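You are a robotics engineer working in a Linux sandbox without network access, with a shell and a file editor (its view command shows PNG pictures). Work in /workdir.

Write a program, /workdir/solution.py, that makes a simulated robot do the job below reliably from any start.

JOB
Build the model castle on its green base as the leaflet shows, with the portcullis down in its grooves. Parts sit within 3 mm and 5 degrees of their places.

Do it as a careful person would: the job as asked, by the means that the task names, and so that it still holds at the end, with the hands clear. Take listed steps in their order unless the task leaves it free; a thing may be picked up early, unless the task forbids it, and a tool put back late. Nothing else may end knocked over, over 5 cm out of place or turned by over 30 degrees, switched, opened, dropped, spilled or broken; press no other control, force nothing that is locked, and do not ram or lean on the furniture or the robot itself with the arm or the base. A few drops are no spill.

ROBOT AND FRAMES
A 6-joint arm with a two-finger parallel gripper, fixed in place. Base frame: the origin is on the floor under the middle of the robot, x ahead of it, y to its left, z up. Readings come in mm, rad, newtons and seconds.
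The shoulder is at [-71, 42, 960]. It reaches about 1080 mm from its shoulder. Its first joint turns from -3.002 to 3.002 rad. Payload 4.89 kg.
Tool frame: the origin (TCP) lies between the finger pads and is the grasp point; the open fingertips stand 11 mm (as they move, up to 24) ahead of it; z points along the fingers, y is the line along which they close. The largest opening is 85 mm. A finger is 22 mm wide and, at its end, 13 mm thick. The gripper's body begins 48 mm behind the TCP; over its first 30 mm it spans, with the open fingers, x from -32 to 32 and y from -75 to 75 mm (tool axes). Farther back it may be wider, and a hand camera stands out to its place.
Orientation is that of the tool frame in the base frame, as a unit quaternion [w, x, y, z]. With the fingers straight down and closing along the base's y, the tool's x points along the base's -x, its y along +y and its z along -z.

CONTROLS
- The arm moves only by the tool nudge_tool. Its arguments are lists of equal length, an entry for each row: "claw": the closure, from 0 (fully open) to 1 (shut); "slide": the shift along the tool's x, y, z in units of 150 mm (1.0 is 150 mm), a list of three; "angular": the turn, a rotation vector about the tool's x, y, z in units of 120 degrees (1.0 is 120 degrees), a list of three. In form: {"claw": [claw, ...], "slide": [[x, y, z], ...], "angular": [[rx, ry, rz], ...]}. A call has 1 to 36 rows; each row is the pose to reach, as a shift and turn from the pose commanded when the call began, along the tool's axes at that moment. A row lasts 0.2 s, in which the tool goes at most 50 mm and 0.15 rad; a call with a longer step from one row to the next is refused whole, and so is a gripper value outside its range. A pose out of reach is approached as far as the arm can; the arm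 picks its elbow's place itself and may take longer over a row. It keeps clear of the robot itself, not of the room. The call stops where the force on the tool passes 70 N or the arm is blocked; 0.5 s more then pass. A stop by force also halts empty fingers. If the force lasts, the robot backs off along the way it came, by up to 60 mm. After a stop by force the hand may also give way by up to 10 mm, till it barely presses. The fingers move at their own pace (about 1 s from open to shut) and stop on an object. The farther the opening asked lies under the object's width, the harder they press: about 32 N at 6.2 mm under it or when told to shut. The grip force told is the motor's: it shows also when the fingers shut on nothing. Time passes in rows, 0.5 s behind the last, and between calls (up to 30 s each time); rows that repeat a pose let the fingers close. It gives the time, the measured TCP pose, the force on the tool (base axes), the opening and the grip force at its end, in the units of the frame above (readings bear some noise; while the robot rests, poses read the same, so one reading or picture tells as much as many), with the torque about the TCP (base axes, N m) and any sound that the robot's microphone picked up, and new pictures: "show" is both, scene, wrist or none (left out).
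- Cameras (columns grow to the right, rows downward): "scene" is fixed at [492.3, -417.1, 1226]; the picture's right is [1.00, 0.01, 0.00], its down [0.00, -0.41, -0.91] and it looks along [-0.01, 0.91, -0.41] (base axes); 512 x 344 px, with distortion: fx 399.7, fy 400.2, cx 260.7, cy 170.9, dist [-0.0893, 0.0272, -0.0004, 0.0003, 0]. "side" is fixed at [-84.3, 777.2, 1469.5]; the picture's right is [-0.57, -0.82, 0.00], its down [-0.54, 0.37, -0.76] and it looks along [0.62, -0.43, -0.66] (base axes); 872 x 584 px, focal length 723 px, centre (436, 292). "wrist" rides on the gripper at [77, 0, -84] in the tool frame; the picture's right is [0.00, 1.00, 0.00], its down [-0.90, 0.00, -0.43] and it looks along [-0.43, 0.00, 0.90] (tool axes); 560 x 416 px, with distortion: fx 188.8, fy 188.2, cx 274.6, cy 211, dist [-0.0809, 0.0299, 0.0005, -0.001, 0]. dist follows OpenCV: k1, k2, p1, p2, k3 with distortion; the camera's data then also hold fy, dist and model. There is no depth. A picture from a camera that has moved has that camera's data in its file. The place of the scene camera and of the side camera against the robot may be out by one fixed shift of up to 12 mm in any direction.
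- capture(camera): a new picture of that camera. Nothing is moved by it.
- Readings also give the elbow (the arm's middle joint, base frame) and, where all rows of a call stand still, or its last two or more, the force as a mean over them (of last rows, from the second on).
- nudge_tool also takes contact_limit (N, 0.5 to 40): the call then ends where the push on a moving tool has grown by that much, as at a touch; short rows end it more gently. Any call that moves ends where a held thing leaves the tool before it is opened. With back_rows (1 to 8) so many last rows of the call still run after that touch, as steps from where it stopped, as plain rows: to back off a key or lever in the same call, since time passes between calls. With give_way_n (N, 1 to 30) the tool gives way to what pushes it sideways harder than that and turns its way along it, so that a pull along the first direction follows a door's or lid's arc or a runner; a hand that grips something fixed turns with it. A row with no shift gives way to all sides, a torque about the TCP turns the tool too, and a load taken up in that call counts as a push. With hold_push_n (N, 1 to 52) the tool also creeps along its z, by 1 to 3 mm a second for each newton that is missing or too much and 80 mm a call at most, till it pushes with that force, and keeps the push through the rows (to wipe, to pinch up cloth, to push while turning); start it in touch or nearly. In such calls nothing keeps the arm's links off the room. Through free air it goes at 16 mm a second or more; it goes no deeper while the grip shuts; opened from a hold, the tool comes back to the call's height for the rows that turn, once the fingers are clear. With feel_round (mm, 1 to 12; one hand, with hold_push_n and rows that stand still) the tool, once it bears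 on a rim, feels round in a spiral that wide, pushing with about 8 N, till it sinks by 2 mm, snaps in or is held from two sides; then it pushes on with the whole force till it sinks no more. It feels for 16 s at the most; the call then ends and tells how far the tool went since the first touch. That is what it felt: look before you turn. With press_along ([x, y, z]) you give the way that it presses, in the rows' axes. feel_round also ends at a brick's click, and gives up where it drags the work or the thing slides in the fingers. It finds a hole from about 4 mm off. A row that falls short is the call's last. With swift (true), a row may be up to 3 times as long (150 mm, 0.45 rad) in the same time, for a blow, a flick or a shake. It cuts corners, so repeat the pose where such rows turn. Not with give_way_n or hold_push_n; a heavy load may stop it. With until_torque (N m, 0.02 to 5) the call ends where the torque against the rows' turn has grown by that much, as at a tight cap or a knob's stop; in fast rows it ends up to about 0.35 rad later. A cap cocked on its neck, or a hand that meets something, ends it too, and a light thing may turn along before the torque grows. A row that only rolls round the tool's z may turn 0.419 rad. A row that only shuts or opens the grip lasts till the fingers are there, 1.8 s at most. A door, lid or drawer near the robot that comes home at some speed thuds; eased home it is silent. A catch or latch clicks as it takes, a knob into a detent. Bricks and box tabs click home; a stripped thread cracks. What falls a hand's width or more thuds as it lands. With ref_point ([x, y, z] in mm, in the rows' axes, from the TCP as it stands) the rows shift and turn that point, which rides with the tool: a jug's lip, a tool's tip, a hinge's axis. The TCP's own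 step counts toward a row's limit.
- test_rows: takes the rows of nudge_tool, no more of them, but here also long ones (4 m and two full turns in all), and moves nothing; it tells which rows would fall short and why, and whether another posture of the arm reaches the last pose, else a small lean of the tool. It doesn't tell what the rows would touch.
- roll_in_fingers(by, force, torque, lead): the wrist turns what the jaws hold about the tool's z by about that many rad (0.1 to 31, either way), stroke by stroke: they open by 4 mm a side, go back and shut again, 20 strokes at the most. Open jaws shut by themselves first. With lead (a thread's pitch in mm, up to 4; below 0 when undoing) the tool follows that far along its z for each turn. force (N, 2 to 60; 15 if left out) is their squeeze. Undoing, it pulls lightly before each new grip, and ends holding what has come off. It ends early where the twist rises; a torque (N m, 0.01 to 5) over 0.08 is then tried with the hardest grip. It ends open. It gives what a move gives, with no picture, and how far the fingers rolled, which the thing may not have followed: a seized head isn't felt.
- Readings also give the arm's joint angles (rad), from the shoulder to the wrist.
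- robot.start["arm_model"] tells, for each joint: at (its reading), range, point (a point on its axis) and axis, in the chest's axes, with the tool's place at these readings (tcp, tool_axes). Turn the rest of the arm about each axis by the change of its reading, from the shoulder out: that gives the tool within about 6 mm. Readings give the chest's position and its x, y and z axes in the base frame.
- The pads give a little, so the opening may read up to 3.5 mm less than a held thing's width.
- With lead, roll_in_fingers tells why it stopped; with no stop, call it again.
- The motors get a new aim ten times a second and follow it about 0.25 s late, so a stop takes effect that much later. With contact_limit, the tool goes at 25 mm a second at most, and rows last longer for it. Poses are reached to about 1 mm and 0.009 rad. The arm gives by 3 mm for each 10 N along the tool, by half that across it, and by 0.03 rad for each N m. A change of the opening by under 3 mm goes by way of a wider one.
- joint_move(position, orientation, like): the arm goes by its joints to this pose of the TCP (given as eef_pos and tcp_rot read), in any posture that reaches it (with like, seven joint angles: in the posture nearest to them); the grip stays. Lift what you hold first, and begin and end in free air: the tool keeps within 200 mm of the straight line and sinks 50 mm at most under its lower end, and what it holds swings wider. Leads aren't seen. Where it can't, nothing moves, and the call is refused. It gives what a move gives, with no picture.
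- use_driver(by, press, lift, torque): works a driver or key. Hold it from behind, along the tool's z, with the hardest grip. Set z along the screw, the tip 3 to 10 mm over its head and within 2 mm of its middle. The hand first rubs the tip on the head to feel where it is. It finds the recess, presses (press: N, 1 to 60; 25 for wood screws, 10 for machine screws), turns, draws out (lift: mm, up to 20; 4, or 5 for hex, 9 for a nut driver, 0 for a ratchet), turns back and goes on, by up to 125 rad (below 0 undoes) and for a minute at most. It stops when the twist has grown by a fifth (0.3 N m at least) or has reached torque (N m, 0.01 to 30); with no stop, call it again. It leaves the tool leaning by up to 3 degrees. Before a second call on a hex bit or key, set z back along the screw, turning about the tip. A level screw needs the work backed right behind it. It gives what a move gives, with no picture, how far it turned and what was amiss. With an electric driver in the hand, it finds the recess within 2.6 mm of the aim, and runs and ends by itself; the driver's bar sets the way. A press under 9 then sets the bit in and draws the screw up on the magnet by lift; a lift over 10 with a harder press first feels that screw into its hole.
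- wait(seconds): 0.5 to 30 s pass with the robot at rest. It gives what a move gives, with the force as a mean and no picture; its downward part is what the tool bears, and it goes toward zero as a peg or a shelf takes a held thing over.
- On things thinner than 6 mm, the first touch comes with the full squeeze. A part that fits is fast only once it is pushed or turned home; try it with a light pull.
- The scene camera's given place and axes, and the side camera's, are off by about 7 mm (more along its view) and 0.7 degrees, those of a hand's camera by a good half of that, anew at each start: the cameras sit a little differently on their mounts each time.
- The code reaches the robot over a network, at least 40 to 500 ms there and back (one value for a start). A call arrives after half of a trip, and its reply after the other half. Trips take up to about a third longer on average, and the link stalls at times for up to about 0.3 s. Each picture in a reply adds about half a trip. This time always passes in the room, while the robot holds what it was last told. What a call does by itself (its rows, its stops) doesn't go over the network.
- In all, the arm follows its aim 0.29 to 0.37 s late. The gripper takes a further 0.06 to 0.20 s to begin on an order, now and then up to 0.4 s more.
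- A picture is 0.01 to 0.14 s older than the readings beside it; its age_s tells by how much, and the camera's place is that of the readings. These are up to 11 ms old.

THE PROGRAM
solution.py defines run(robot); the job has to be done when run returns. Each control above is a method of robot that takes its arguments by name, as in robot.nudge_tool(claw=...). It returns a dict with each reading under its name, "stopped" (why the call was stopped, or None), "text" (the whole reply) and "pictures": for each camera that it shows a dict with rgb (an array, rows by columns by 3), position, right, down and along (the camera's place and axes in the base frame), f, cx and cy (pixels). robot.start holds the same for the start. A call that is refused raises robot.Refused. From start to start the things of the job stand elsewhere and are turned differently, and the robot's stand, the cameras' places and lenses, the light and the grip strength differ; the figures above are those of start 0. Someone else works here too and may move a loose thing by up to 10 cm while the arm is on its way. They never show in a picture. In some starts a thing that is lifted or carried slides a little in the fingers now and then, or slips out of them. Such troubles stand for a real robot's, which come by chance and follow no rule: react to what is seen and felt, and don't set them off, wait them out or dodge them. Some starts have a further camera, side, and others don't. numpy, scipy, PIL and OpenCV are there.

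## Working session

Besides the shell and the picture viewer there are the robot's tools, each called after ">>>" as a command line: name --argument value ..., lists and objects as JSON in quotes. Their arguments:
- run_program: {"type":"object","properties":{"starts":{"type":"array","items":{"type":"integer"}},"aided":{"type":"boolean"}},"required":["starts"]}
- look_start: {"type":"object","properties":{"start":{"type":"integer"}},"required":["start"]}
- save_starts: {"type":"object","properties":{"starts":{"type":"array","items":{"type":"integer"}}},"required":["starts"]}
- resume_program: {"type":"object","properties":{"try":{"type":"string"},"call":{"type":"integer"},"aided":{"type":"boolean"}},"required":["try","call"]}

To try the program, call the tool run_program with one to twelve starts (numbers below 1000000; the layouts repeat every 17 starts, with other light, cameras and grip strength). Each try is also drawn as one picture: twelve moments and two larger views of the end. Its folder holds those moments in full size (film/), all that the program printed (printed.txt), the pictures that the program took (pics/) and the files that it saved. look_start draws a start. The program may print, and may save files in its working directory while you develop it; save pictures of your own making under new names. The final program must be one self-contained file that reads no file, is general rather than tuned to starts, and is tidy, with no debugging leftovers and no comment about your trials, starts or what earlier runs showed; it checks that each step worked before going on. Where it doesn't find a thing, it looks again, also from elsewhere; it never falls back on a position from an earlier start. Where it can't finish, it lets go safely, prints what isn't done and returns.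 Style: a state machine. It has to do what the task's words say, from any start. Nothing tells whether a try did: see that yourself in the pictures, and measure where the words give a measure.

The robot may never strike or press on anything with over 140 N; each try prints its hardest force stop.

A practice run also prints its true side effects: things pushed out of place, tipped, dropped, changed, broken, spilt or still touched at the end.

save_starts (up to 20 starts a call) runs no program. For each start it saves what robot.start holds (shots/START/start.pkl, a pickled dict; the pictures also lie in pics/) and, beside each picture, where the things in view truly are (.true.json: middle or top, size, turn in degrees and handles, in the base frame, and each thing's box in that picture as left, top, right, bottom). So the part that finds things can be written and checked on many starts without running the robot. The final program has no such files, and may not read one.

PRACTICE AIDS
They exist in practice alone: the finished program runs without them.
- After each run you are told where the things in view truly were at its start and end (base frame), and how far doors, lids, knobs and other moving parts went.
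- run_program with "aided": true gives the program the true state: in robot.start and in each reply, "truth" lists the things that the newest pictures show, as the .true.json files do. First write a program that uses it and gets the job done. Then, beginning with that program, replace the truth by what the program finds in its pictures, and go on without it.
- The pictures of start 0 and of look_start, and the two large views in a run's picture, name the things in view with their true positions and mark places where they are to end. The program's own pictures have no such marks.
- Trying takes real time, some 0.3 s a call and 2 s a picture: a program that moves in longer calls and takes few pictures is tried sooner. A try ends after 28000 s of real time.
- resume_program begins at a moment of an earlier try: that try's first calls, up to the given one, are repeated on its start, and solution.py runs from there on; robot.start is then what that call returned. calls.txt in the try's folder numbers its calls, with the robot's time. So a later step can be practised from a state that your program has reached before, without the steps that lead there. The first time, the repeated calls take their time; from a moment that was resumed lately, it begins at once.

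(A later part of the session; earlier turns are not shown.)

```bash
cd /workdir/dev; cat src/50_base* src/55_find* src/60_scene* src/65_plan*
```

```text
# ---------------------------------------------------------------- finding the base, and calibrating on it

TABLE_GUESS = 740.0


def greenness(tones):
    return 0.25 * tones[..., 2] - 0.8 * tones[..., 1]


def find_base(views, around, span, step):
    """The pose at which the lawn's pattern best matches the views, and the match (1 is perfect)."""
    chart = Chart(upright(*around), (-span - 170,) * 2, (span + 170,) * 2, step)
    window = Chart(np.eye(4), (-170, -170), (170, 170), step)
    maps = [chart.flatten(view, view.tones, PLATE) for view in views]
    green = sum((greenness(tones) - np.median(greenness(view.tones))) * shown for (tones, shown), view in zip(maps, views))
    green = np.clip(green / (sum(shown for _, shown in maps) + 1e-3), 0.05, 0.4)
    best = (-1.0, None)
    for yaw in np.arange(-180, 180, 1.5 * step) * DEG:
        x, y, _ = (window.places(window.all_cells()) @ rotation(UP * yaw)).transpose(2, 0, 1)
        lawn = (abs(x) < 115) & (abs(y) < 90) & ((abs(x) > 85) | (abs(y) > 60)) & ((abs(x) > 16) | (y > 0))
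        area = (abs(x) < 135) & (abs(y) < 110)
        pattern = ((lawn - lawn[area].mean()) * area).astype(np.float32)
        match, mean, square = (cv2.matchTemplate(image, kernel, cv2.TM_CCORR) for image, kernel in
                               ((green, pattern / np.linalg.norm(pattern)), (green, np.float32(area)), (green ** 2, np.float32(area))))
        _, score, _, cell = cv2.minMaxLoc(match / np.sqrt(np.maximum(square - mean ** 2 / area.sum(), 0) + 1e-3 * area.sum()))
        best = max(best, (score, upright(*(chart.places(cell) + [170, 170, 0]), yaw)), key=lambda pair: pair[0])
    return best[1], best[0]


def texture(tones, shown, scale):
    """The pattern at one scale, freed of shadows; at coarse scales that of the lawn."""
    image = greenness(tones) if scale > 2.5 else tones[..., 0]
    image = blur(image * shown, scale) / (blur(shown, scale) + 1e-3) - blur(image * shown, 3 * scale) / (blur(shown, 3 * scale) + 1e-3)
    return image / np.sqrt(blur(image ** 2 * shown, 10) / (blur(shown, 10) + 1e-3) + 1e-5)


def calibrate(camera, views, base):
    """Adjusts the camera's mount and the base's height till the lawn and yard look the same in all views.

    Returns how alike they then look (1 is perfect).
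    """
    likeness = 0.0
    for scale in (6, 6, 4, 4, 3, 3, 2, 2, 1.4, 1.4, 1, 1, 1):
        chart = Chart(base.pose, (-112, -87), (112, 87), 1.0)
        points = chart.places(chart.all_cells(), PLATE)
        flat = clearance(BASE.table, apply(inverse(base.pose), points.reshape(-1, 3)) + 4 * UP) > 3.9
        flat = cv2.erode(np.float32(flat.reshape(points.shape[:2])), np.ones((5, 5), np.uint8))
        maps = [chart.flatten(view, view.tones, PLATE) for view in views]
        images = np.array([texture(tones, shown, scale) for tones, shown in maps])
        weights = np.array([cv2.erode(shown, np.ones((7, 7), np.uint8)) * flat for _, shown in maps])
        shares = weights / (weights.sum(0) + 1e-3)
        mean = (images * shares).sum(0)
        dy, dx = ((np.gradient(images, axis=axis) * shares).sum(0) for axis in (1, 2))
        rise = np.dstack([dx, dy, 0 * dx]) @ base.pose[:3, :3].T
        jacobian = []
        for view in views:
            ray = points - view.eye
            across = rise - UP * ((rise * ray).sum(-1) / ray[..., 2])[..., None]
            jacobian.append(np.dstack([across @ view.pose[:3, :3], np.cross(ray, across) @ view.pose[:3, :3] / 200, -across[..., 2]]))
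        jacobian = np.array(jacobian)
        jacobian -= (jacobian * shares[..., None]).sum(0)
        rows = (jacobian * weights[..., None]).reshape(-1, 7)
        step = np.linalg.solve(rows.T @ rows + 20 / scale ** 2 * np.eye(7), rows.T @ (images - mean).ravel())
        camera.mount = camera.mount @ pose(step[:3], rotation(step[3:6] / 200))
        base.pose = shifted(base.pose, UP * step[6])
        for view in views:
            view.pose = view.tool @ camera.mount
        likeness = float((mean ** 2 * weights).sum() / (images ** 2 * weights).sum())
    return likeness


# ---------------------------------------------------------------- finding parts

# For each material: its chroma (with the pegs as white) and how far it may be from that.
COLOURS = {"pale": (0.02, 0.03, 0.13), "slate": (0.05, 0.06, 0.14), "stone": (0.10, 0.12, 0.18), "wood": (0.36, 0.42, 0.25),
           "dark": (0.45, 0.33, 0.25), "brown": (0.58, 0.26, 0.25), "red": (1.4, 0.25, 0.95), "blue": (-0.6, -0.7, 0.5),
           "gold": (0.2, 0.3, 1.5), "lawn": (-0.1, 0.6, 0.6)}


def faces_seen(thing, view, others):
    """The pixels of the thing's skin, and which of them the view shows."""
    points, normals = thing.skin, thing.shape.skin_normal @ thing.pose[:3, :3].T
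    return view.project(points), ((unit(view.eye - points) * normals).sum(1) > 0.3) & in_sight(view, points + 0.5 * normals, [thing, *others])


def colour_match(thing, views, others=()):
    """How much of the thing's visible surface has the colour it should, in warmer or cooler light; each material counts."""
    wanted = np.array([COLOURS[m] for m in thing.shape.skin_material])
    warmths = np.array([-0.2, -0.1, 0, 0.1])[:, None, None]
    seen, right = np.zeros(len(wanted)), np.zeros((len(warmths), len(wanted)))
    for view in views:
        pixels, shown = faces_seen(thing, view, others)
        chroma = np.mean([sample(view.tones, pixels + d) for d in product((-0.7, 0.7), repeat=2)], 0)[:, 1:]
        seen += shown
        right += shown * (np.linalg.norm(chroma - warmths - wanted[:, :2], axis=2) < wanted[:, 2])
    groups = [thing.shape.skin_material == m for m in set(thing.shape.skin_material)]
    return float(sum(right[:, g].sum(1) / math.sqrt(seen[g].sum() + 1) for g in groups).max()
                 / (sum(seen[g].sum() / math.sqrt(seen[g].sum() + 1) for g in groups) + 1))


def bare_share(thing, views, others=()):
    """How much of the thing's visible surface looks like bare table."""
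    bare = [sample(view.free, pixels)[shown] for view in views for pixels, shown in [faces_seen(thing, view, others)]]
    return float(sum(part.sum() for part in bare) / (sum(map(len, bare)) + 15))


def best_views(thing, views, count=5):
    """The nearest views that show most of the thing."""
    points = thing.skin[::7]
    shown = [view for view in views if view.shows(view.project(points)).mean() > 0.6]
    return sorted(shown, key=lambda view: np.linalg.norm(view.eye - thing.middle))[:count]


def template(shape, rest):
    """What a resting shape should leave on the charts: (kind of plane, height, points, values) for each."""
    points, ways, weights = shape.edges(apply(inverse(rest), (0.1, 0.2, 5000)))
    points, ways = apply(rest, points), ways @ rest[:3, :3].T
    weights = weights * np.hypot(ways[:, 0], ways[:, 1]) ** 2 * np.where(points[:, 2] < 1.5, 0.25, 1)
    heights = (np.round(points[:, 2] / 3) * 3).astype(int)
    levels = sorted(set(heights), key=lambda h: -weights[heights == h].sum())[:3]
    values = -weights * np.exp(2j * np.arctan2(ways[:, 1], ways[:, 0])) / weights[np.isin(heights, levels)].sum()
    terms = [(edge_plane, h, points[heights == h], values[heights == h]) for h in levels]
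    span = np.arange(-shape.reach - 35, shape.reach + 35, 2.0)
    for height in (6, 6 * round(apply(rest, shape.corners)[:, 2].max() * 0.11)):
        grid = np.array([(x, y, height) for x in span for y in span])
        distance = clearance(shape.hull, apply(inverse(rest), grid))
        inside, ring = distance < -0.5, (distance > 4) & (distance < 10)
        values = 0.2 * (inside / max(inside.sum(), 1) - ring / max(ring.sum(), 1))
        terms.append((filled_plane, height, grid[inside | ring], values[inside | ring]))
    return terms


class Scan:
    """Scores every place and turn of a shape against what several views show of the table."""

    def __init__(self, chart, views):
        self.chart, self.views, self.spectra = chart, views, {}
        self.size = tuple(next_fast_len(n + 40) for n in chart.size[::-1])

    def spectrum(self, kind, height):
        if (kind, height) not in self.spectra:
            plane = blur(kind(self.chart, self.views, height), 0.7)
            plane = plane if plane.ndim == 2 else plane[..., 0] + np.complex64(1j) * plane[..., 1]
            self.spectra[kind, height] = fft2(plane, self.size)
        return self.spectra[kind, height]

    def peaks(self, terms, yaws, count, allowed):
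        """The poses at which a template scores best, with their scores."""
        best, best_yaw = np.zeros((2, *allowed.shape), np.float32)
        for yaw in yaws:
            product = 0
            for kind, height, points, values in terms:
                cells = np.round(apply(upright(0, 0, 0, yaw), points)[:, :2] / self.chart.step).astype(int)
                kernel = np.zeros(self.size, np.complex64)
                np.add.at(kernel, (cells[:, 1], cells[:, 0]), values * np.exp(2j * yaw * (kind is edge_plane)))
                product = product + self.spectrum(kind, height) * fft2(kernel).conj()
            score = ifft2(product).real[:best.shape[0], :best.shape[1]] * allowed
            best_yaw[score > best] = yaw
            best = np.maximum(best, score)
        found = []
        for _ in range(count):
            _, score, _, cell = cv2.minMaxLoc(best)
            found.append((pose(self.chart.places(cell), self.chart.origin[:3, :3]) @ upright(0, 0, 0, best_yaw[cell[::-1]]), score))
            cv2.circle(best, cell, round(16 / self.chart.step), 0, -1)
        return found

    def leaflets(self):
        """The leaflets that stand behind the chart's middle, found by their lower right corners."""
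        points = np.array([(x, y, 0.0) for x in range(-190, 30, 2) for y in range(-12, 26, 2)])
        x, y, _ = points.T
        zones = [(x < -2) & (y > 2), (x < -2) & (y < -2), (x > -25) & (x < -2) & (y > 2), (x > 6) & (y > 2)]
        values = sum(sign * zone / zone.sum() for sign, zone in zip((0.6, -0.6, 0.4, -0.4), zones))
        allowed = self.chart.all_cells()[..., 1] > 0.5 * self.chart.size[1]
        peaks = self.peaks([(filled_plane, 0, points, values)], np.arange(-14, 15, 1.5) * DEG, 8, allowed)
        boards = [Thing(LEAFLET, place) for place, score in peaks if score > 0.45]
        agreement = {board: fit(board, self.views, widths=(4, 3, 2, 1)) for board in boards}
        found = []
        for board in sorted(boards, key=agreement.get, reverse=True):
            log("leaflet", apply(inverse(self.chart.origin), board.pose[:3, 3]).round(), round(agreement[board], 2), quiet=True)
            if agreement[board] > 0.66 and all(gap(board.pose, other.pose) > 400 for other in found):
                found.append(board)
        return found

    def parts(self, shape, count, known, rests=(np.eye(4),)):
        """Up to count things of this shape, apart from the known things, in any of these resting poses."""
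        allowed = distance_to(relief(self.chart, known) > 1, self.chart) > 6
        guesses, merits, found = [], {}, []
        for rest in rests:
            period = shape.turn if tilt(rest) < 0.01 else 2 * math.pi
            yaws = np.linspace(0, period, max(1, round(period * shape.reach / 3.5)), endpoint=False)
            guesses += [(score, Thing(shape, place @ rest)) for place, score in self.peaks(template(shape, rest), yaws, 70, allowed)]
        for rank, (score, thing) in enumerate(sorted(guesses, key=lambda pair: -pair[0])):
            if score < 0.2 or (rank > count + 2 and sum(merits[one] > 0.97 for one in found) == count):
                break
            views = best_views(thing, self.views)
            if fit(thing, views, known) > 0.45 and colour_match(thing, views, known) > 0.4:
                merits[thing] = refit(thing, views, known) + 0.2 * colour_match(thing, views, known) + 0.2 * score
                found = []
                for one in sorted(merits, key=merits.get, reverse=True):
                    if merits[one] > 0.88 and len(found) < count and not any(overlap(one, other) for other in [*known, *found]):
                        found.append(one)
        log("  ", shape.name, [(round(merits[t], 2), t in found) for t in sorted(merits, key=merits.get, reverse=True)[:count + 2]], quiet=True)
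        return found


def refit(thing, views, others):
    """Fits a resting thing, also trying the poses that its rows of merlons could be mistaken for."""
    starts = [thing.pose]
    if thing.shape in (LONG_WALL, SHORT_WALL, LINTEL, PIER):
        starts += [thing.pose @ upright(x, 0, 0) for x in (-13, -6, 6, 13)]
    if thing.shape is PIER:
        starts += [thing.pose @ upright(x, 0, 0, math.pi) for x in (-8, 0, 8)]
    if thing.shape is BATTLEMENT:
        starts += [thing.pose @ upright(0, 0, 0, a * DEG) for a in (15, 30)]
    return best_fit(thing, starts, views, others)


def overlap(thing, other):
    """Whether two things would have to reach into each other."""
    if np.linalg.norm(thing.middle - other.middle) > thing.shape.reach + other.shape.reach:
        return False
    return any(clearance(a.shape.hull, apply(inverse(a.pose) @ b.pose, b.shape.skin - 1.5 * b.shape.skin_normal)).min() < -1.4
               for a, b in ((thing, other), (other, thing)))


# ---------------------------------------------------------------- what is known of the table

FINDING_ORDER = (CONE, SHORT_DRUM, TURRET, TALL_DRUM, KEEP, PORTCULLIS, BATTLEMENT, ROOF, LINTEL, LONG_WALL, PIER, SHORT_WALL)


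class Scene:
    """The base with what is built on it, the loose parts, and everything that is to be left alone."""

    def __init__(self, base):
        self.base, self.slots = base, castle_plan()
        self.loose, self.fixed, self.holder = [], [], None
        self.chart = Chart(base.pose, (-520, -180), (400, 460), 2.0)
        self.table = base.pose[2, 3]
        self.clutter = np.zeros(self.chart.size[::-1], np.float32)  # heights of things that belong to no model
        self.table_top = np.zeros(self.chart.size[::-1], bool)

    @property
    def built(self):
        return [slot.part for slot in self.slots if slot.part]

    @property
    def things(self):
        return [self.base, *self.built, *self.loose, *self.fixed]

    def place_of(self, slot):
        """Where a slot's part is to go, given the play of the parts that bear it."""
        play = [apply(under.part.pose, UP * under.shape.height) - apply(self.base.pose @ under.seat, UP * under.shape.height)
                for under in slot.on]
        return shifted(self.base.pose @ slot.seat, sum(play) / max(len(play), 1) * LEVEL)

    def missing(self, shape, held=None):
        """How many parts of this shape are neither built in nor found."""
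        return sum(slot.shape is shape and not slot.part for slot in self.slots) \
            - sum(part.shape is shape for part in self.loose + ([held] if held else []))

    def find_missing(self, scan):
        """Looks for all missing parts in the scan."""
        for shape in FINDING_ORDER:
            if shape is PORTCULLIS and self.missing(shape):
                for both in scan.parts(PORTCULLIS_IN_HOLDER, 1, [t for t in self.things if t is not self.holder]):
                    self.fixed = [t for t in self.fixed if t is not self.holder]
                    self.holder = Thing(HOLDER, both.pose)
                    self.fixed.append(self.holder)
                    self.loose.append(Thing(PORTCULLIS, shifted(both.pose, UP * HOLDER_FLOOR)))
            elif self.missing(shape):
                self.loose += scan.parts(shape, self.missing(shape), self.things)

    def forget_moved(self, views):
        """Drops the loose parts in whose places the views show bare table, and returns them."""
        near = [part for part in self.loose if min(np.linalg.norm(view.eye - part.middle) for view in views) < 330]
        shares = {part: bare_share(part, best_views(part, views), self.others(part)) for part in near}
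        log("  bare", [(p.shape.name, round(s, 2)) for p, s in shares.items() if s > 0.1], quiet=True)
        moved = [part for part in near if shares[part] > 0.4]
        self.loose = [part for part in self.loose if part not in moved]
        return moved

    def map_the_rest(self, views):
        """Maps the table's top and the things on it that no model explains."""
        solid = np.cumprod([carved_plane(self.chart, views, height) for height in range(3, 76, 9)], axis=0, dtype=np.uint8)
        known = distance_to(relief(self.chart, self.things) > 1, self.chart) < 9
        count, labels, boxes, _ = cv2.connectedComponentsWithStats(
            cv2.morphologyEx(solid[0] * ~known, cv2.MORPH_OPEN, np.ones((4, 4), np.uint8)))
        heights = cv2.dilate(solid.sum(0, dtype=np.float32) * 9, np.ones((3, 3), np.uint8))
        self.clutter[:], self.table_top[:] = 0, True
        for label in range(1, count):
            blob = labels == label
            if boxes[label, cv2.CC_STAT_AREA] * self.chart.step ** 2 > 9000:
                self.table_top[blob] = False
            elif heights[blob].max() > 20:
                self.clutter[blob] = heights[blob]

    def heights(self, chart, without=None):
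        """The height of the known things, and of the clutter, over each cell of a chart."""
        return (relief(chart, [thing for thing in self.things if thing is not without]),
                sample(self.clutter, self.chart.cells(chart.places(chart.all_cells()))))

    def chart_around(self, place, span, step):
        x, y, _ = apply(inverse(self.chart.origin), place)
        return Chart(self.chart.origin, (x - span, y - span), (x + span, y + span), step)

    def others(self, *things):
        return [thing for thing in self.things if thing not in things]

    def refit_castle(self, views, others=(), **options):
        """Fits the base, with all that is built on it, to the views; returns the agreement."""
        return fit(self.base, views, [*self.loose, *others], riders=self.built, **options)

    def move_castle(self, to):
        motion = to @ inverse(self.base.pose)
        for thing in [self.base, *self.built]:
            thing.pose = motion @ thing.pose

    def error(self, slot):
        """How far (mm, rad) a slot's part is from its place."""
        off = inverse(self.base.pose @ slot.seat) @ slot.part.pose
        twist = wrap(heading(off), slot.shape.turn) if slot.shape.turn else 0
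        return float(np.linalg.norm(apply(off, slot.shape.middle) - slot.shape.middle)), math.hypot(tilt(off), twist)


# ---------------------------------------------------------------- choosing grips and ways

@dataclass
class Pinch:
    """Where an upright shape is held: its width and height there, and how far the fingertips reach past that."""
    width: float
    height: float
    depth: float
    offsets: tuple = (0,)
    yaws: tuple = (0,)


PINCHES = {KEEP: Pinch(42, 54, 14), TALL_DRUM: Pinch(40, 36, 14), SHORT_DRUM: Pinch(41, 23, 14),
           LONG_WALL: Pinch(14, 26, 10, (0, -20, 20, -40, 40)), SHORT_WALL: Pinch(14, 26, 10, (0, -15, 15)),
           PIER: Pinch(18, 37, 11, (0, -5, 5), (0, math.pi)), PORTCULLIS: Pinch(4, 38, 11), LINTEL: Pinch(24, 12, 8, (0, -15, 15)),
           BATTLEMENT: Pinch(45, 9, 6.3), CONE: Pinch(44, 9, 6.3), ROOF: Pinch(48, 9, 6.3), TURRET: Pinch(22, 18, 10)}
LEANS = np.array([0, -8, 8, -16, 16, -24, 24, -32, 32]) * DEG


@dataclass
class Grip:
    """The tool's pose in a part's frame, and the part's width between the fingers."""
    tool: np.ndarray
    width: float
    cost: float = 0.0


def grips(shape):
    """The ways to hold an upright shape. A leaning hand holds it nearer the pads' low edge, to clear the table."""
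    pinch = PINCHES[shape]
    for yaw, offset, lean in product(pinch.yaws, pinch.offsets, LEANS):
        for aside in (0, 5):
            depth = min(pinch.depth, (pinch.height - 2.5 - (11 - aside) * abs(math.sin(lean))) / math.cos(lean))
            if depth > 3.8:
                contact = downward((offset, 0, pinch.height), yaw) @ pose(axes=rotation([0, lean, 0]))
                yield Grip(contact @ pose((math.copysign(aside, lean), 0, depth - tip_ahead(pinch.width))), pinch.width,
                           4 * abs(lean) + abs(offset) / 30 + aside / 5)
                break


def symmetries(shape):
    period = shape.turn or 15 * DEG
    return [upright(0, 0, 0, period * k) for k in range(round(2 * math.pi / period))]


class Room:
    """How much level room there is round points near a place: to the known things, and to the clutter."""
    LEVELS = np.r_[0:140:4, 140:281:20]

    def __init__(self, scene, place, without=None):
        self.chart, self.table = scene.chart_around(place, 270, 1.5), scene.table
        self.fields = np.array([[distance_to(heights > level, self.chart) for level in self.LEVELS]
                                for heights in scene.heights(self.chart, without)], np.float16)

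    def around(self, points):
        x, y = np.clip(np.round(self.chart.cells(points)), 0, self.chart.size[0] - 1).astype(int).T
        level = np.searchsorted(self.LEVELS, points[:, 2] - self.table - 1.5) - 1
        return np.where(level < 0, 0, self.fields[:, np.maximum(level, 0), y, x]).min(1).astype(float)

    def stance(self, tool, width, via=(0, 0, 0)):
        """How good the tool's pose is for closing or opening the fingers on a part of this width."""
        stretch, _, roll, joints = posture(tool)
        if not (reachable(tool) and reachable(shifted(tool, UP * 70)) and -tool[2, 2] > math.cos(MAX_LEAN)) \
                or self.around(joints - UP * JOINT_RADIUS)[0] < JOINT_RADIUS:
            return NO_STANCE
        best = NO_STANCE
        strain = 0.3 * (roll / 2) ** 2 + 2 * (abs(roll) > 2.7) + max(0, stretch - 785) / 12
        for margin in (11, 7.5, 4.5, 2.5):
            opening = min(FULL_OPENING, round(width + 2 * margin))
            known, clutter = self.around(apply(tool, hand_skin(opening)))
            if np.any(via):
                known = min(known, self.around(apply(shifted(tool, via), hand_skin(round(width))))[0])
            cost = strain + 22 / min(margin, known + 0.01) + 10 / max(min(clutter, 15), 2)
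            if known > 1.4 and cost < best.cost:
                best = Stance(tool, opening, cost)
            if min(known, clutter) > margin:
                break
        return best

    def best_stance(self, place, shape, grip, via=(0, 0, 0)):
        """The best stance for this grip on a shape at a place, among the turns that leave the shape as it is."""
        return min((self.stance(place @ turn @ grip.tool, grip.width, via) for turn in symmetries(shape)), key=cost_of)


@dataclass
class Stance:
    """A pose of the tool at a part, with the opening at which it comes and goes."""
    tool: np.ndarray
    opening: float
    cost: float


NO_STANCE = Stance(np.eye(4), 0, math.inf)
cost_of = attrgetter("cost")


@dataclass
class Errand:
    """A part to fetch, and how."""
    part: Thing
    pick: Stance
    width: float
    cost: float


def plan_errand(scene, parts, slot):
    """The best way to take one of the parts so that it can also be put into the slot."""
    place = scene.place_of(slot)
    room, via = Room(scene, place[:3, 3]), scene.base.pose[:3, :3] @ slot.via
    options = [(grip, room.best_stance(place, slot.shape, grip, via).cost) for grip in grips(slot.shape)]
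    errands = []
    for part in parts:
        room = Room(scene, part.middle, without=part)
        for grip, place_cost in options:
            pick = room.best_stance(part.pose, part.shape, grip) if place_cost < math.inf else NO_STANCE
            errands.append(Errand(part, pick, grip.width, grip.cost + pick.cost + place_cost))
    return min(errands, key=cost_of)


def plan_way(scene, start, goal, body, floor):
    """Poses over everything from above start to above goal, for the points of body (in the tool's frame).

    The body stays at least floor over the table. The way bends round the leaflets where that keeps it lower.
    """
    heights = cv2.dilate(np.maximum(*scene.heights(scene.chart)), cv2.getStructuringElement(cv2.MORPH_ELLIPSE, (15, 15)))
    heights = np.maximum(heights + 16, floor) + scene.table
    ways = []
    for end, back in product((start, goal), (0, 90, 180)):
        bend = shifted(end, -back * scene.chart.origin[:3, 1])
        poses = [start, *between(start, bend, 14), *between(bend, goal, 14)] if back else [start, *between(start, goal, 14)]
        needs = np.array([p[2, 3] + max(0, (sample(heights, scene.chart.cells(points)) - points[:, 2]).max())
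                          for p in poses for points in [apply(p, body)]])
        needs = np.minimum(np.maximum.accumulate(needs), np.maximum.accumulate(needs[::-1])[::-1])
        along = np.r_[0, np.cumsum([gap(p, q) + 60 * angle_between(p, q) for p, q in zip(poses, poses[1:])])]
        levels = (needs - 0.6 * np.abs(along[:, None] - along)).max(1)
        poses = [shifted(p, UP * (level - p[2, 3])) for p, level in zip(poses, levels)]
        drawn_in = max(gap(p, within_reach(p)) for p in poses)
        ways.append((levels.max() + 0.25 * along[-1] + 8 * drawn_in + 1000 * (not all(reachable(within_reach(p)) for p in poses)), poses))
    return [within_reach(p) for p in min(ways, key=lambda way: way[0])[1]]
```

```bash
cd /workdir/dev; cat src/70_job*; cat dev_log.py rp.py dbg.py ed.py
```

```text
# ---------------------------------------------------------------- the job

class State(Enum):
    LOCATE = "find the base"
    CALIBRATE = "calibrate the hand camera on the base"
    SURVEY = "find the parts"
    PLAN = "choose the next part"
    SEARCH = "find a missing part"
    APPROACH = "go to the part"
    GRASP = "pick the part up"
    CARRY = "carry the part to its place"
    SEAT = "seat the part"
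    RELEASE = "let go of the part"
    INSPECT = "check the castle"
    GIVE_UP = "give up"
    DONE = "done"


TOUCH = 4.5  # the growth of force that ends a guarded move
MAX_VISITS = 9  # of one state for one part
# Views of the base for calibration: where in its frame, and the hand's yaw, pitch and roll in degrees.
CALIBRATION_VIEWS = [((0, -20, 110), 60, 20, 0), ((-20, -20, 125), 30, 0, 0), ((-20, 20, 110), -30, 0, 0),
                     ((0, 0, 110), -90, 0, 22), ((0, 30, 125), -90, 0, 0), ((0, 0, 110), -90, 0, -22),
                     ((20, 20, 110), -150, 0, 0), ((20, -20, 125), 150, 0, 0)]
SURVEY_VIEWS = [((x, 0, 170), 180) for x in range(390, -400, -85)] + [((x, 190, 170), 0) for x in range(-500, 280, 85)]
IN_HAND = np.array([1.2, 0.6, 1.2, 0.012, 0.03, 0.015])  # freedom of a held part, in the tool's axes
SLID_IN_HAND = np.array([8, 1, 8, 0.02, 0.25, 0.05])
ON_PEG = np.array([1.5, 1.5, 0.7, 0.012, 0.012, 0.04])


def facing_out(place, height, turn=0.0):
    """The tool's pose over a place, with its camera looking away from the robot but for turn."""
    return within_reach(downward(place + UP * height, math.atan2(*(FIRST_AXIS - place)[1::-1]) + turn))


class Builder:
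    """The state machine: each state is a method that does its step, checks it, and returns the next state."""

    def __init__(self, robot):
        self.robot, self.arm = robot, Arm(robot)
        self.camera = Camera(self.arm)
        self.visits, self.trouble = Counter(), None
        self.base = self.scene = self.slot = self.errand = self.place = None
        self.held = None  # the pose, in the tool's frame, of the part that it holds
        self.last_seen = None  # where a part went missing

    def run(self):
        state = State.LOCATE
        while state is not State.DONE:
            log(f"[{self.robot.n}] {self.arm.reply['time']:.0f}s", state.name, self.slot and self.slot.shape.name, state=self)
            self.visits[state, self.slot] += 1
            if self.visits[state, self.slot] > MAX_VISITS and state is not State.PLAN:
                state = self.fail(f"I could not {state.value}")
            try:
                state = getattr(self, state.name.lower())()
            except self.robot.Refused as refusal:
                state = State.DONE if state is State.GIVE_UP else self.fail(f"a move was refused: {refusal}")

    def fail(self, trouble):
        self.trouble = trouble
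        return State.GIVE_UP

    def attempt(self, state):
        """How often this state has been entered for the present part before."""
        return self.visits[state, self.slot] - 1

    # -------- getting about

    @property
    def load(self):
        """The held part, as it is now."""
        return Thing(self.errand.part.shape, self.arm.pose @ self.held)

    def travel(self, goal, floor=88.0):
        """Goes up, over everything, and to the goal or above it; returns a picture from there."""
        body = hand_skin(round(self.arm.opening))[::2]
        if self.held is not None:
            body = np.vstack([body, apply(self.held, self.load.shape.skin[::3])])
        way = plan_way(self.scene, self.arm.pose, goal, body, floor)
        if way[0][2, 3] > self.arm.pose[2, 3] + 4:
            self.arm.move(shifted(self.arm.pose, UP * min(70, way[0][2, 3] - self.arm.pose[2, 3])), way[0], stride=25)
        return self.camera.look(*way[1:], stride=32)

    def rise(self, height):
        return self.arm.move(within_reach(shifted(self.arm.pose, UP * height)), stride=20)

    # -------- finding out where things are

    def locate(self):
        """Finds the base in the fixed cameras' pictures and then from above, else by sweeping the hand camera."""
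        fixed = [View(self.robot.capture(camera=name)["pictures"][name]) for name in self.robot.start["pictures"] if name != "wrist"]
        guess, _ = find_base(fixed, (450, 150, TABLE_GUESS), 600, 5)
        sweep = [FIRST_AXIS * LEVEL + [520 * math.cos(a), 520 * math.sin(a), TABLE_GUESS] for a in np.arange(60, -61, -24) * DEG]
        for place, height in [(guess[:3, 3], 260)] + [(place, 330) for place in sweep]:
            self.arm.move(shifted(self.arm.pose, UP * max(0, TABLE_GUESS + height - self.arm.pose[2, 3])))
            found, match = find_base([self.camera.look(facing_out(place, height))], place, 150, 2.5)
            log("  base", found[:3, 3].round(), round(heading(found) / DEG), round(match, 2))
            if match > 0.72:
                self.base = Thing(BASE, found)
                return State.CALIBRATE
        return State.LOCATE

    def calibrate(self):
        base, views = self.base, []
        self.camera.mount = self.camera.nominal
        for place, yaw, pitch, roll in CALIBRATION_VIEWS:
            tool = downward(apply(base.pose, place), heading(base.pose) + yaw * DEG) @ pose(axes=rotation(np.array([roll, pitch, 0]) * DEG))
            if reachable(tool):
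                views.append(self.camera.look(tool))
        likeness = calibrate(self.camera, views, base)
        agreement = best_fit(base, [base.pose, base.pose @ upright(0, 0, 0, math.pi)], views, widths=(3, 2.5, 1.5, 0.9))
        log("  calibrated", round(likeness, 2), round(agreement, 2), base.pose[:3, 3].round(1), round(heading(base.pose) / DEG, 1))
        if likeness < 0.82 or agreement < 0.7:
            return State.LOCATE
        self.camera.learn_colours(views, base)
        self.scene = Scene(base)
        return State.SURVEY

    def survey(self):
        scene = self.scene
        tools = [within_reach(downward(apply(scene.base.pose, place), heading(scene.base.pose) + yaw * DEG)) for place, yaw in SURVEY_VIEWS]
        views = [self.camera.look(tool) for tool in tools if reachable(tool)]
        scan = Scan(scene.chart, views)
        scene.fixed += scan.leaflets()
        scene.find_missing(scan)
        scene.map_the_rest(views)
        log("  survey", len(scene.fixed), len(scene.loose), truth=self)
        return State.PLAN

    def search(self):
        """Looks for missing parts: round the place where one went missing, then over the whole table."""
        scene, attempt = self.scene, self.attempt(State.SEARCH)
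        self.arm.set_opening(FULL_OPENING)
        if self.last_seen is not None:
            middle, self.last_seen = np.r_[self.last_seen[:2], scene.table], None
            chart = scene.chart_around(middle, 220, 2.0)
            tools = [facing_out(middle + 55 * np.array([math.cos(a), math.sin(a), 0]), 160, turn * DEG)
                     for a, turn in zip(np.arange(5) * 72 * DEG, (-100, -50, 0, 50, 100))]
        else:
            chart, frame = scene.chart, scene.chart.origin @ upright(520, 180, 0)
            tools = [within_reach(downward(apply(frame, np.add(place, (-40 * (attempt % 2), 35 * (attempt % 3 - 1), 0))),
                                           heading(frame) + yaw * DEG)) for place, yaw in SURVEY_VIEWS]
        views = [self.travel(tool) for tool in tools if reachable(tool)]
        scene.forget_moved(views)
        scene.find_missing(Scan(chart, views))
        log("  search", [(s.name, scene.missing(s)) for s in FINDING_ORDER if scene.missing(s)], truth=self)
        return State.PLAN

    # -------- building

    def plan(self):
        scene = self.scene
        self.slot = next((slot for slot in scene.slots if not slot.part), None)
        if not self.slot:
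            return State.INSPECT
        parts = [part for part in scene.loose if part.shape is self.slot.shape]
        if not parts or self.last_seen is not None:
            return State.SEARCH
        self.errand = plan_errand(scene, parts, self.slot)
        log("  errand", apply(inverse(scene.base.pose), self.errand.part.pose[:3, 3]).round(), "cost", round(self.errand.cost, 1), "open", self.errand.pick.opening, "lean", round(180 - tilt(self.errand.pick.tool) / DEG))
        if self.errand.cost == math.inf:
            return self.fail(f"there is no way to take hold of the {self.slot.shape.name}")
        return State.APPROACH

    def lose(self, part):
        """Notes that a part is not where it was thought to be."""
        self.scene.loose = [other for other in self.scene.loose if other is not part]
        self.last_seen, self.held = part.middle, None
        return State.SEARCH

    def follow(self, view):
        """Refits the part that is being fetched, and keeps the grip on it; returns how far it was off."""
        part, pick = self.errand.part, self.errand.pick
        before = part.pose
        agreement = best_fit(part, [before], [view], self.scene.others(part), freedom=ON_TABLE / 4)
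        log("  follow", round(agreement, 2), round(gap(before, part.pose), 1), round(angle_between(before, part.pose) / DEG, 1), "col", round(colour_match(part, [view], self.scene.others(part)), 2), "bare", round(bare_share(part, [view], self.scene.others(part)), 2))
        pick.tool = part.pose @ inverse(before) @ pick.tool
        return gap(before, part.pose) if agreement > 0.5 and bare_share(part, [view], self.scene.others(part)) < 0.25 else math.inf

    def approach(self):
        self.arm.claw = claw_for(self.errand.pick.opening)
        self.arm.opening = max(self.arm.opening, self.errand.pick.opening)
        view = self.travel(self.errand.pick.tool)
        moved = self.scene.forget_moved([view])
        if moved:
            return self.lose(moved[0])
        return State.GRASP if self.follow(view) < 5 else self.lose(self.errand.part)

    def grasp(self):
        arm, part, pick = self.arm, self.errand.part, self.errand.pick
        lowest = apply(pick.tool, hand_skin(pick.opening))[:, 2].min()
        above = shifted(pick.tool, UP * (part.corners[:, 2].max() + 5 - lowest))
        arm.settle(shifted(pick.tool, UP * min(70, arm.pose[2, 3] - pick.tool[2, 3])), within=2.5)
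        clear = arm.settle(above, 1.5, contact_limit=TOUCH) and arm.move(shifted(pick.tool, UP * 1.5), contact_limit=TOUCH)
        if not clear or self.follow(self.camera.look()) > 5 or not arm.settle(pick.tool, 0.7, contact_limit=TOUCH):
            log("  no grasp", arm.stopped, arm.miss(pick.tool).round(1))
            self.rise(70)
            return self.lose(part)
        arm.set_opening(0)
        log("  closed", arm.opening, self.errand.width, arm.miss(pick.tool).round(1), arm.force)
        if abs(arm.opening + 1 - self.errand.width) > 3.5:
            arm.set_opening(pick.opening)
            self.rise(70)
            return self.lose(part)
        self.held = self.gripped = inverse(shifted(pick.tool, -pick.tool[:3, 0] * (pick.tool[:3, 0] @ arm.miss(pick.tool)) - UP * arm.miss(pick.tool)[2])) @ part.pose
        self.scene.loose.remove(part)
        arm.move(shifted(arm.pose, UP * 16), stride=8)
        return State.CARRY

    def look_in_hand(self, view):
        """Refits the held part, which may have slid in the fingers; returns whether it is still there."""
        if abs(self.arm.opening + 1 - self.errand.width) > 3.5 or self.arm.opening < 1.5:
            return False
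        part, frame = Thing(self.load.shape, view.tool @ self.gripped), view.tool[:3, :3]
        slid, tcp = Thing(part.shape, part.pose), view.tool[:3, 3]
        starts = [shifted(turned(part.pose, frame[:, 1] * turn, tcp), UP * -drop) for drop in (0, 4, 8) for turn in (0, -0.14, 0.14)]
        agreement = fit(part, [view], freedom=IN_HAND, frame=frame, widths=NARROW)
        slid_agreement = best_fit(slid, starts, [view], freedom=SLID_IN_HAND, frame=frame)
        log("  in hand", *[f"{a:.2f} {(inverse(view.tool) @ t.pose - self.gripped)[:3, 3].round(1)} {(rotation_vector((inverse(view.tool) @ t.pose @ inverse(self.gripped))[:3, :3]) / DEG).round(1)}" for a, t in ((agreement, part), (slid_agreement, slid))])
        self.held = inverse(view.tool) @ part.pose
        if slid_agreement > agreement + 0.04 and part.shape is not PORTCULLIS:
            log("  SLID")
            self.held = self.gripped = inverse(view.tool) @ slid.pose
        return True

    def look_at_castle(self, views):
        """Refits the castle, and the parts that are to bear the next; returns whether it is about where it was."""
        scene, load = self.scene, [self.load] if self.held is not None else []
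        before = scene.base.pose
        agreement = scene.refit_castle(views, load, freedom=ON_TABLE / 5)
        log("  castle", round(agreement, 2), (scene.base.pose - before)[:2, 3].round(1), round(wrap(heading(scene.base.pose) - heading(before)) / DEG, 1))
        if agreement < 0.5:
            scene.move_castle(find_base(views, before[:3, 3], 130, 2)[0])
            scene.refit_castle(views, load, widths=(3, 2.5, 1.5, 0.9))
        return gap(before, scene.base.pose) < 4

    def choose_place(self):
        scene, slot = self.scene, self.slot
        place = scene.place_of(slot)
        grip = Grip(inverse(self.held), self.errand.width)
        self.place = Room(scene, place[:3, 3]).best_stance(place, slot.shape, grip, scene.base.pose[:3, :3] @ slot.via)
        self.turn = inverse(place) @ self.place.tool @ self.held
        return self.place.cost < math.inf

    def tool_at(self, height, aside=0.0):
        """The tool's pose that has the held part this high over its seat, and aside by this share of the slot's via."""
        shift = UP * height + self.scene.base.pose[:3, :3] @ self.slot.via * aside
        return shifted(self.scene.place_of(self.slot), shift) @ self.turn @ inverse(self.held)

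    def carry(self):
        if not self.choose_place():
            return self.fail(f"there is no room to set the {self.slot.shape.name} down")
        view = self.travel(self.tool_at(self.slot.depth + 30, 1), floor=40)
        if not self.look_in_hand(view):
            log("  dropped", self.arm.reply["text"][:60], self.arm.stopped)
            return self.lose(self.load)
        return State.SEAT if self.look_at_castle([view]) else State.CARRY

    def creep(self, goal):
        """Eases the held part to the goal in short guarded steps, giving way to pushes from the side."""
        arm, foot = self.arm, self.held[:3, 3]
        for _ in range(12):
            miss = arm.miss(goal, foot)
            if np.linalg.norm(miss) < 1:
                return True
            if not arm.move(shifted(arm.pose, miss * min(1, 14 / np.linalg.norm(miss))), contact_limit=TOUCH):
                log("  creep stop", (-arm.miss(goal, foot) @ self.scene.base.pose[:3, :3]).round(1), arm.force)
                return False
        return True

    def seat(self):
        arm, slot, attempt = self.arm, self.slot, self.attempt(State.SEAT)
        foot, over = self.held[:3, 3], slot.depth + 3
        height = (self.load.pose - self.scene.place_of(slot))[2, 3]
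        arm.settle(self.tool_at(height, 1), 1.5, foot)
        arm.move(self.tool_at(over + 2, 1), contact_limit=TOUCH)
        arm.settle(self.tool_at(over, 0.5), 1.2, foot, contact_limit=TOUCH)
        view = self.camera.look()
        if not self.look_in_hand(view):
            return self.lose(self.load)
        self.look_at_castle([view])
        for trial in range(7):
            angle = (trial + attempt / 2) * 60 * DEG
            aim = (trial > 0) * (1.6 + 1.2 * (attempt % 2)) * np.array([math.cos(angle), math.sin(angle), 0])
            arm.settle(shifted(self.tool_at(slot.depth + 1.8), aim), 0.45, self.held[:3, 3], contact_limit=TOUCH)
            log("  over", (-arm.miss(self.tool_at(0), self.held[:3, 3]) @ self.scene.base.pose[:3, :3]).round(1), arm.stopped and "STOP")
            if self.press():
                return State.RELEASE
        self.rise(25)
        return State.CARRY

    def press(self):
        """Lowers the part till it is home, easing it where it binds; returns whether it got there."""
        arm, foot, binds = self.arm, self.held[:3, 3], 0
        while binds < 5:
            miss = arm.miss(self.tool_at(-3), foot)
            aside = 0.12 * arm.force * LEVEL if binds else 0.5 * miss * LEVEL * (miss[2] > 3 - self.slot.depth)
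            free = arm.move(shifted(arm.pose, aside + UP * max(miss[2], -12)), stride=4, contact_limit=TOUCH + binds)
            height = -arm.miss(self.tool_at(0), foot)[2]
            log("  press", (-arm.miss(self.tool_at(0), foot) @ self.scene.base.pose[:3, :3]).round(1), (arm.force @ self.scene.base.pose[:3, :3]).round(1), "free" if free else "stop")
            if height < (-2 if free else 1.2 if not binds else 2.6):
                return True
            if not free and height > self.slot.depth - 1.2:
                return False
            binds += not free
        arm.move(shifted(arm.pose, UP * (self.slot.depth + 2 - height)), stride=5)
        return False

    def release(self):
        arm, scene, slot, part = self.arm, self.scene, self.slot, self.load
        arm.set_opening(self.place.opening)
        self.held, slot.part = None, part
        arm.move(shifted(arm.pose, UP * (part.corners[:, 2].max() + 6 - arm.pose[2, 3] + tip_ahead(arm.opening))), stride=14)
        view = self.camera.look(shifted(arm.pose, UP * 25), stride=25)
        part.pose = scene.place_of(slot) @ self.turn
        self.look_at_castle([view])
        agreement = best_fit(part, [part.pose, shifted(part.pose, UP * 6)], [view], scene.others(part), freedom=ON_PEG)
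        distance, angle = scene.error(slot)
        log("  placed", round(agreement, 2), (part.pose - scene.base.pose @ slot.seat)[:3, 3] @ scene.base.pose[:3, :3] // 0.1 / 10, round(angle / DEG, 1), truth=self)
        if slot.shape is PORTCULLIS:
            part.pose = scene.place_of(slot) @ self.turn
        elif agreement < 0.45 or distance > 2.8 or angle > 4.5 * DEG:
            return self.fail(f"the {slot.shape.name} does not sit right")
        return State.PLAN

    def inspect(self):
        scene = self.scene
        self.arm.set_opening(FULL_OPENING)
        views = [self.travel(facing_out(apply(scene.base.pose, (x, y, 0)), 175, turn * DEG))
                 for x, y, turn in ((-40, 20, -120), (-30, -40, -40), (0, -70, 0), (30, -40, 40), (40, 20, 120))]
        self.look_at_castle(views)
        for slot in scene.slots:
            agreement = best_fit(slot.part, [slot.part.pose], views, scene.others(slot.part), freedom=ON_PEG)
            distance, angle = scene.error(slot)
            log("  final", slot.shape.name, round(agreement, 2), round(distance, 1), round(angle / DEG, 1))
        self.arm.move(facing_out(scene.base.pose[:3, 3], 300))
        print("The castle is built.")
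        return State.DONE

    def give_up(self):
        """Lowers a held part till it rests, lets go, backs off, and tells what is not done."""
        if self.held is not None:
            self.arm.move(shifted(self.arm.pose, UP * (self.scene.table - 2 - self.load.corners[:, 2].min())), contact_limit=TOUCH)
            self.arm.set_opening(self.arm.opening + 12)
        self.rise(max(0, TABLE_GUESS + 280 - self.arm.pose[2, 3]))
        slots = self.scene.slots if self.scene else castle_plan()
        print(f"Stopped, since {self.trouble}. Not built in:", ", ".join(slot.shape.name for slot in slots if not slot.part))
        return State.DONE


def run(robot):
    Builder(robot).run()
import pickle, traceback, time as _time
np.set_printoptions(suppress=True, linewidth=200)
_OUT=[]
def truth_errors(job):
    tr=job.robot.truth; out=[]; sc=job.scene
    if not tr: return ''
    for t in tr:
        c=np.array(t['centre']); things=[p for p in sc.things if p.shape.name.split()[-1] in t['name'] and p.shape not in (ROOF,)]
        if not things: continue
        p=min(things,key=lambda p:np.linalg.norm(p.middle-c)); d=(c-p.middle)@sc.base.pose[:3,:3]
        if np.linalg.norm(d)>2.2 or t.get('tilt',0)>3: out.append(f"{t['name']} {d.round()} tilt {t.get('tilt')}")
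    return 'TRUTH '+'; '.join(out) if out else ''
_SNAP=[]
def snap(job,name):
    sc,cam=job.scene,job.camera; T=lambda t:t and (t.shape.name,t.pose.copy())
    d=dict(n=job.robot.n,state=name,mount=cam.mount,white=cam.white,bare=cam.bare,held=job.held)
    if sc:
        d.update(origin=sc.chart.origin,base=sc.base.pose,built=[T(s.part) for s in sc.slots],loose=[T(t) for t in sc.loose],fixed=[T(t) for t in sc.fixed],
                 slot=job.slot and sc.slots.index(job.slot),part=job.errand and T(job.errand.part),pick=job.errand and job.errand.pick.tool,width=job.errand and job.errand.width)
        if name=='PLAN' and not any('clutter' in x for x in _SNAP): d.update(clutter=sc.clutter.astype(np.uint8),top=sc.table_top.copy())
    _SNAP.append(d)
def log(*a, quiet=False, state=None, truth=None):
    if not _OUT: _OUT.extend([open('out.txt','w'),open('all.txt','w')])
    if state is not None: snap(state,a[1])
    if truth is not None: a=a+(truth_errors(truth),)
    for f in _OUT[quiet:]: print(*a, file=f, flush=True)
class Spy:
    def __init__(s, robot):
        s.r=robot; s.start=robot.start; s.Refused=robot.Refused; s.n=0; s.truth=robot.start.get('truth'); s.calls=[('start',{},s.strip(robot.start))]
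    def strip(s,r):
        r=dict(r); r['pictures']={k:{a:b for a,b in v.items() if a!='rgb'} for k,v in (r.get('pictures') or {}).items()}; return r
    def __getattr__(s, name):
        def call(**kw):
            r=getattr(s.r,name)(**kw); s.n+=1; s.calls.append((name,kw,s.strip(r)))
            if r.get('truth'): s.truth=r['truth']
            return r
        return call
def run(robot):
    spy=Spy(robot); t0=_time.process_time()
    try: Builder(spy).run()
    except Exception: log(traceback.format_exc())
    finally:
        log('cpu',round(_time.process_time()-t0),'calls',spy.n); pickle.dump((spy.calls,_SNAP),open('calls.pkl','wb'))
from dbg import *
import lib,sys,os
from PIL import Image
lib._OUT.extend([sys.stdout,open('/tmp/allx.txt','w')])
SH={x.name:x for x in vars(lib).values() if isinstance(x,Shape)}
class Run:
    def __init__(s,name):
        s.dir=sorted(glob.glob(f'/workdir/runs/{name}'))[-1];d=pickle.load(open(s.dir+'/calls.pkl','rb'))
        s.calls,s.snaps=d if isinstance(d,tuple) else (d,[])
        s.files={};k=0;fs=sorted(glob.glob(s.dir+'/pics/*_wrist.png'))
        s.pics=[i for i,c in enumerate(s.calls) if 'wrist' in c[2]['pictures']]
        assert len(fs)==len(s.pics),(len(fs),len(s.pics))
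        s.files=dict(zip(s.pics,fs));s.cam=mkcam(s.reply(0))
        if s.snaps: x=s.snaps[-1];s.cam.mount,s.cam.white,s.cam.bare=x['mount'],x['white'],x['bare']
    def reply(s,n):
        r=dict(s.calls[n][2])
        if n in s.files: r['pictures']={'wrist':dict(r['pictures']['wrist'],rgb=np.array(Image.open(s.files[n]).convert('RGB')))}
        return r
    def view(s,n):
        n=max(i for i in s.pics if i<=n);r=s.reply(n);v=s.cam.view(r);v.rgb=r['pictures']['wrist']['rgb'];v.n=n;return v
    def snap(s,n): return [x for x in s.snaps if x['n']<=n][-1]
    def scene(s,n):
        x=s.snap(n);T=lambda t:t and Thing(SH[t[0]],t[1].copy())
        S=Scene(Thing(BASE,x['origin']@upright(520,180,0)));S.base.pose=x['base'].copy()
        for sl,t in zip(S.slots,x['built']): sl.part=T(t)
        S.loose=[T(t) for t in x['loose']];S.fixed=[T(t) for t in x['fixed']]
        c=[y for y in s.snaps if 'clutter' in y]
        if c: S.clutter,S.table_top=c[0]['clutter'].astype(np.float32),c[0]['top']
        S.part=T(x['part']);S.held=x['held'];S.slot=x['slot'] is not None and S.slots[x['slot']]
        S.loose=[S.part if S.part and np.allclose(t.pose,S.part.pose) else t for t in S.loose]
        return S
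    def show(s,ns,cols=3,z=1):
        sheet([cv2.putText(cv2.resize(s.view(n).rgb[...,::-1].copy(),None,fx=z,fy=z,interpolation=cv2.INTER_CUBIC),str(s.view(n).n),(5,20),0,.7,(0,255,255),2) for n in ns],cols)
from lib import *
import pickle,glob,json,time
class FakeRobot:
    def __init__(s,start): s.start=start
def mkcam(start): return Camera(Arm(FakeRobot(start)))
def overlay(view,things,others=(),half=50,z=4,at=None,gamma=.75):
    u,v=view.project(things[0].middle if at is None else at)
    M=np.array([[z,0,-(u-half)*z],[0,z,-(v-half)*z]])
    rgb=view.rgb if hasattr(view,'rgb') else tones2rgb(view.tones)
    im=cv2.warpAffine(rgb[...,::-1].copy(),M,(int(2*half*z),int(2*half*z)),flags=cv2.INTER_CUBIC)
    im=(255*(im/255.)**gamma).astype(np.uint8)
    for t in things:
        p=edge_profiles(t,view,[o for o in list(others)+list(things) if o is not t])[0]
        for q in view.project(p)@M[:,:2].T+M[:,2]: cv2.circle(im,tuple(np.round(q*4).astype(int).tolist()),4,(255,0,255),-1,cv2.LINE_AA,2)
    return im
def tones2rgb(t):
    g=t[...,0]-t[...,1]/7.5+t[...,2]/6
    return np.clip(np.exp(np.dstack([g+t[...,1]/2.5,g,g-t[...,2]/2]))-12,0,255).astype(np.uint8)
def sheet(ims,n,out='/workdir/v/a.png'):
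    ims=list(ims)
    while len(ims)%n: ims.append(ims[0]*0)
    cv2.imwrite(out,np.vstack([np.hstack(ims[i:i+n]) for i in range(0,len(ims),n)]))
def load(s,run='009'):
    import os
    L=pickle.load(open(f'/workdir/runs/{run}_start{s}/log.pkl','rb'));cam=mkcam(L[0][1]);f=f'/workdir/dev/c_{run}_{s}.pkl'
    def mk(r): v=cam.view(r);v.rgb=r['pictures']['wrist']['rgb'];return v
    if not os.path.exists(f):
        V=[mk(r) for t,r in L if t=='cal'];tr=L[0][1]['truth'][0]
        b=Thing(BASE,upright(*tr['centre'][:2],740,tr['yaw']*DEG));calibrate(cam,V,b);fit(b,V);pickle.dump((cam.mount,b.pose),open(f,'wb'))
    cam.mount,p=pickle.load(open(f,'rb'))
    cam.learn_colours([mk(r) for t,r in L if t=='cal'],Thing(BASE,p))
    return L,cam,Thing(BASE,p),[mk(r) for t,r in L if t=='sur'],[mk(r) for t,r in L if t in('cal','high')]
def sub(f,a,b):
    f='/workdir/dev/src/'+next(n for n in sorted(__import__('os').listdir('/workdir/dev/src')) if n.startswith(f))
    s=open(f).read(); assert a in s,(f,a); open(f,'w').write(s.replace(a,b,1))
def cut(f,a,b,new):
    f='/workdir/dev/src/'+next(n for n in sorted(__import__('os').listdir('/workdir/dev/src')) if n.startswith(f))
    s=open(f).read(); i=s.index(a); j=s.index(b,i+1) if b else len(s); open(f,'w').write(s[:i]+new+s[j:])
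```

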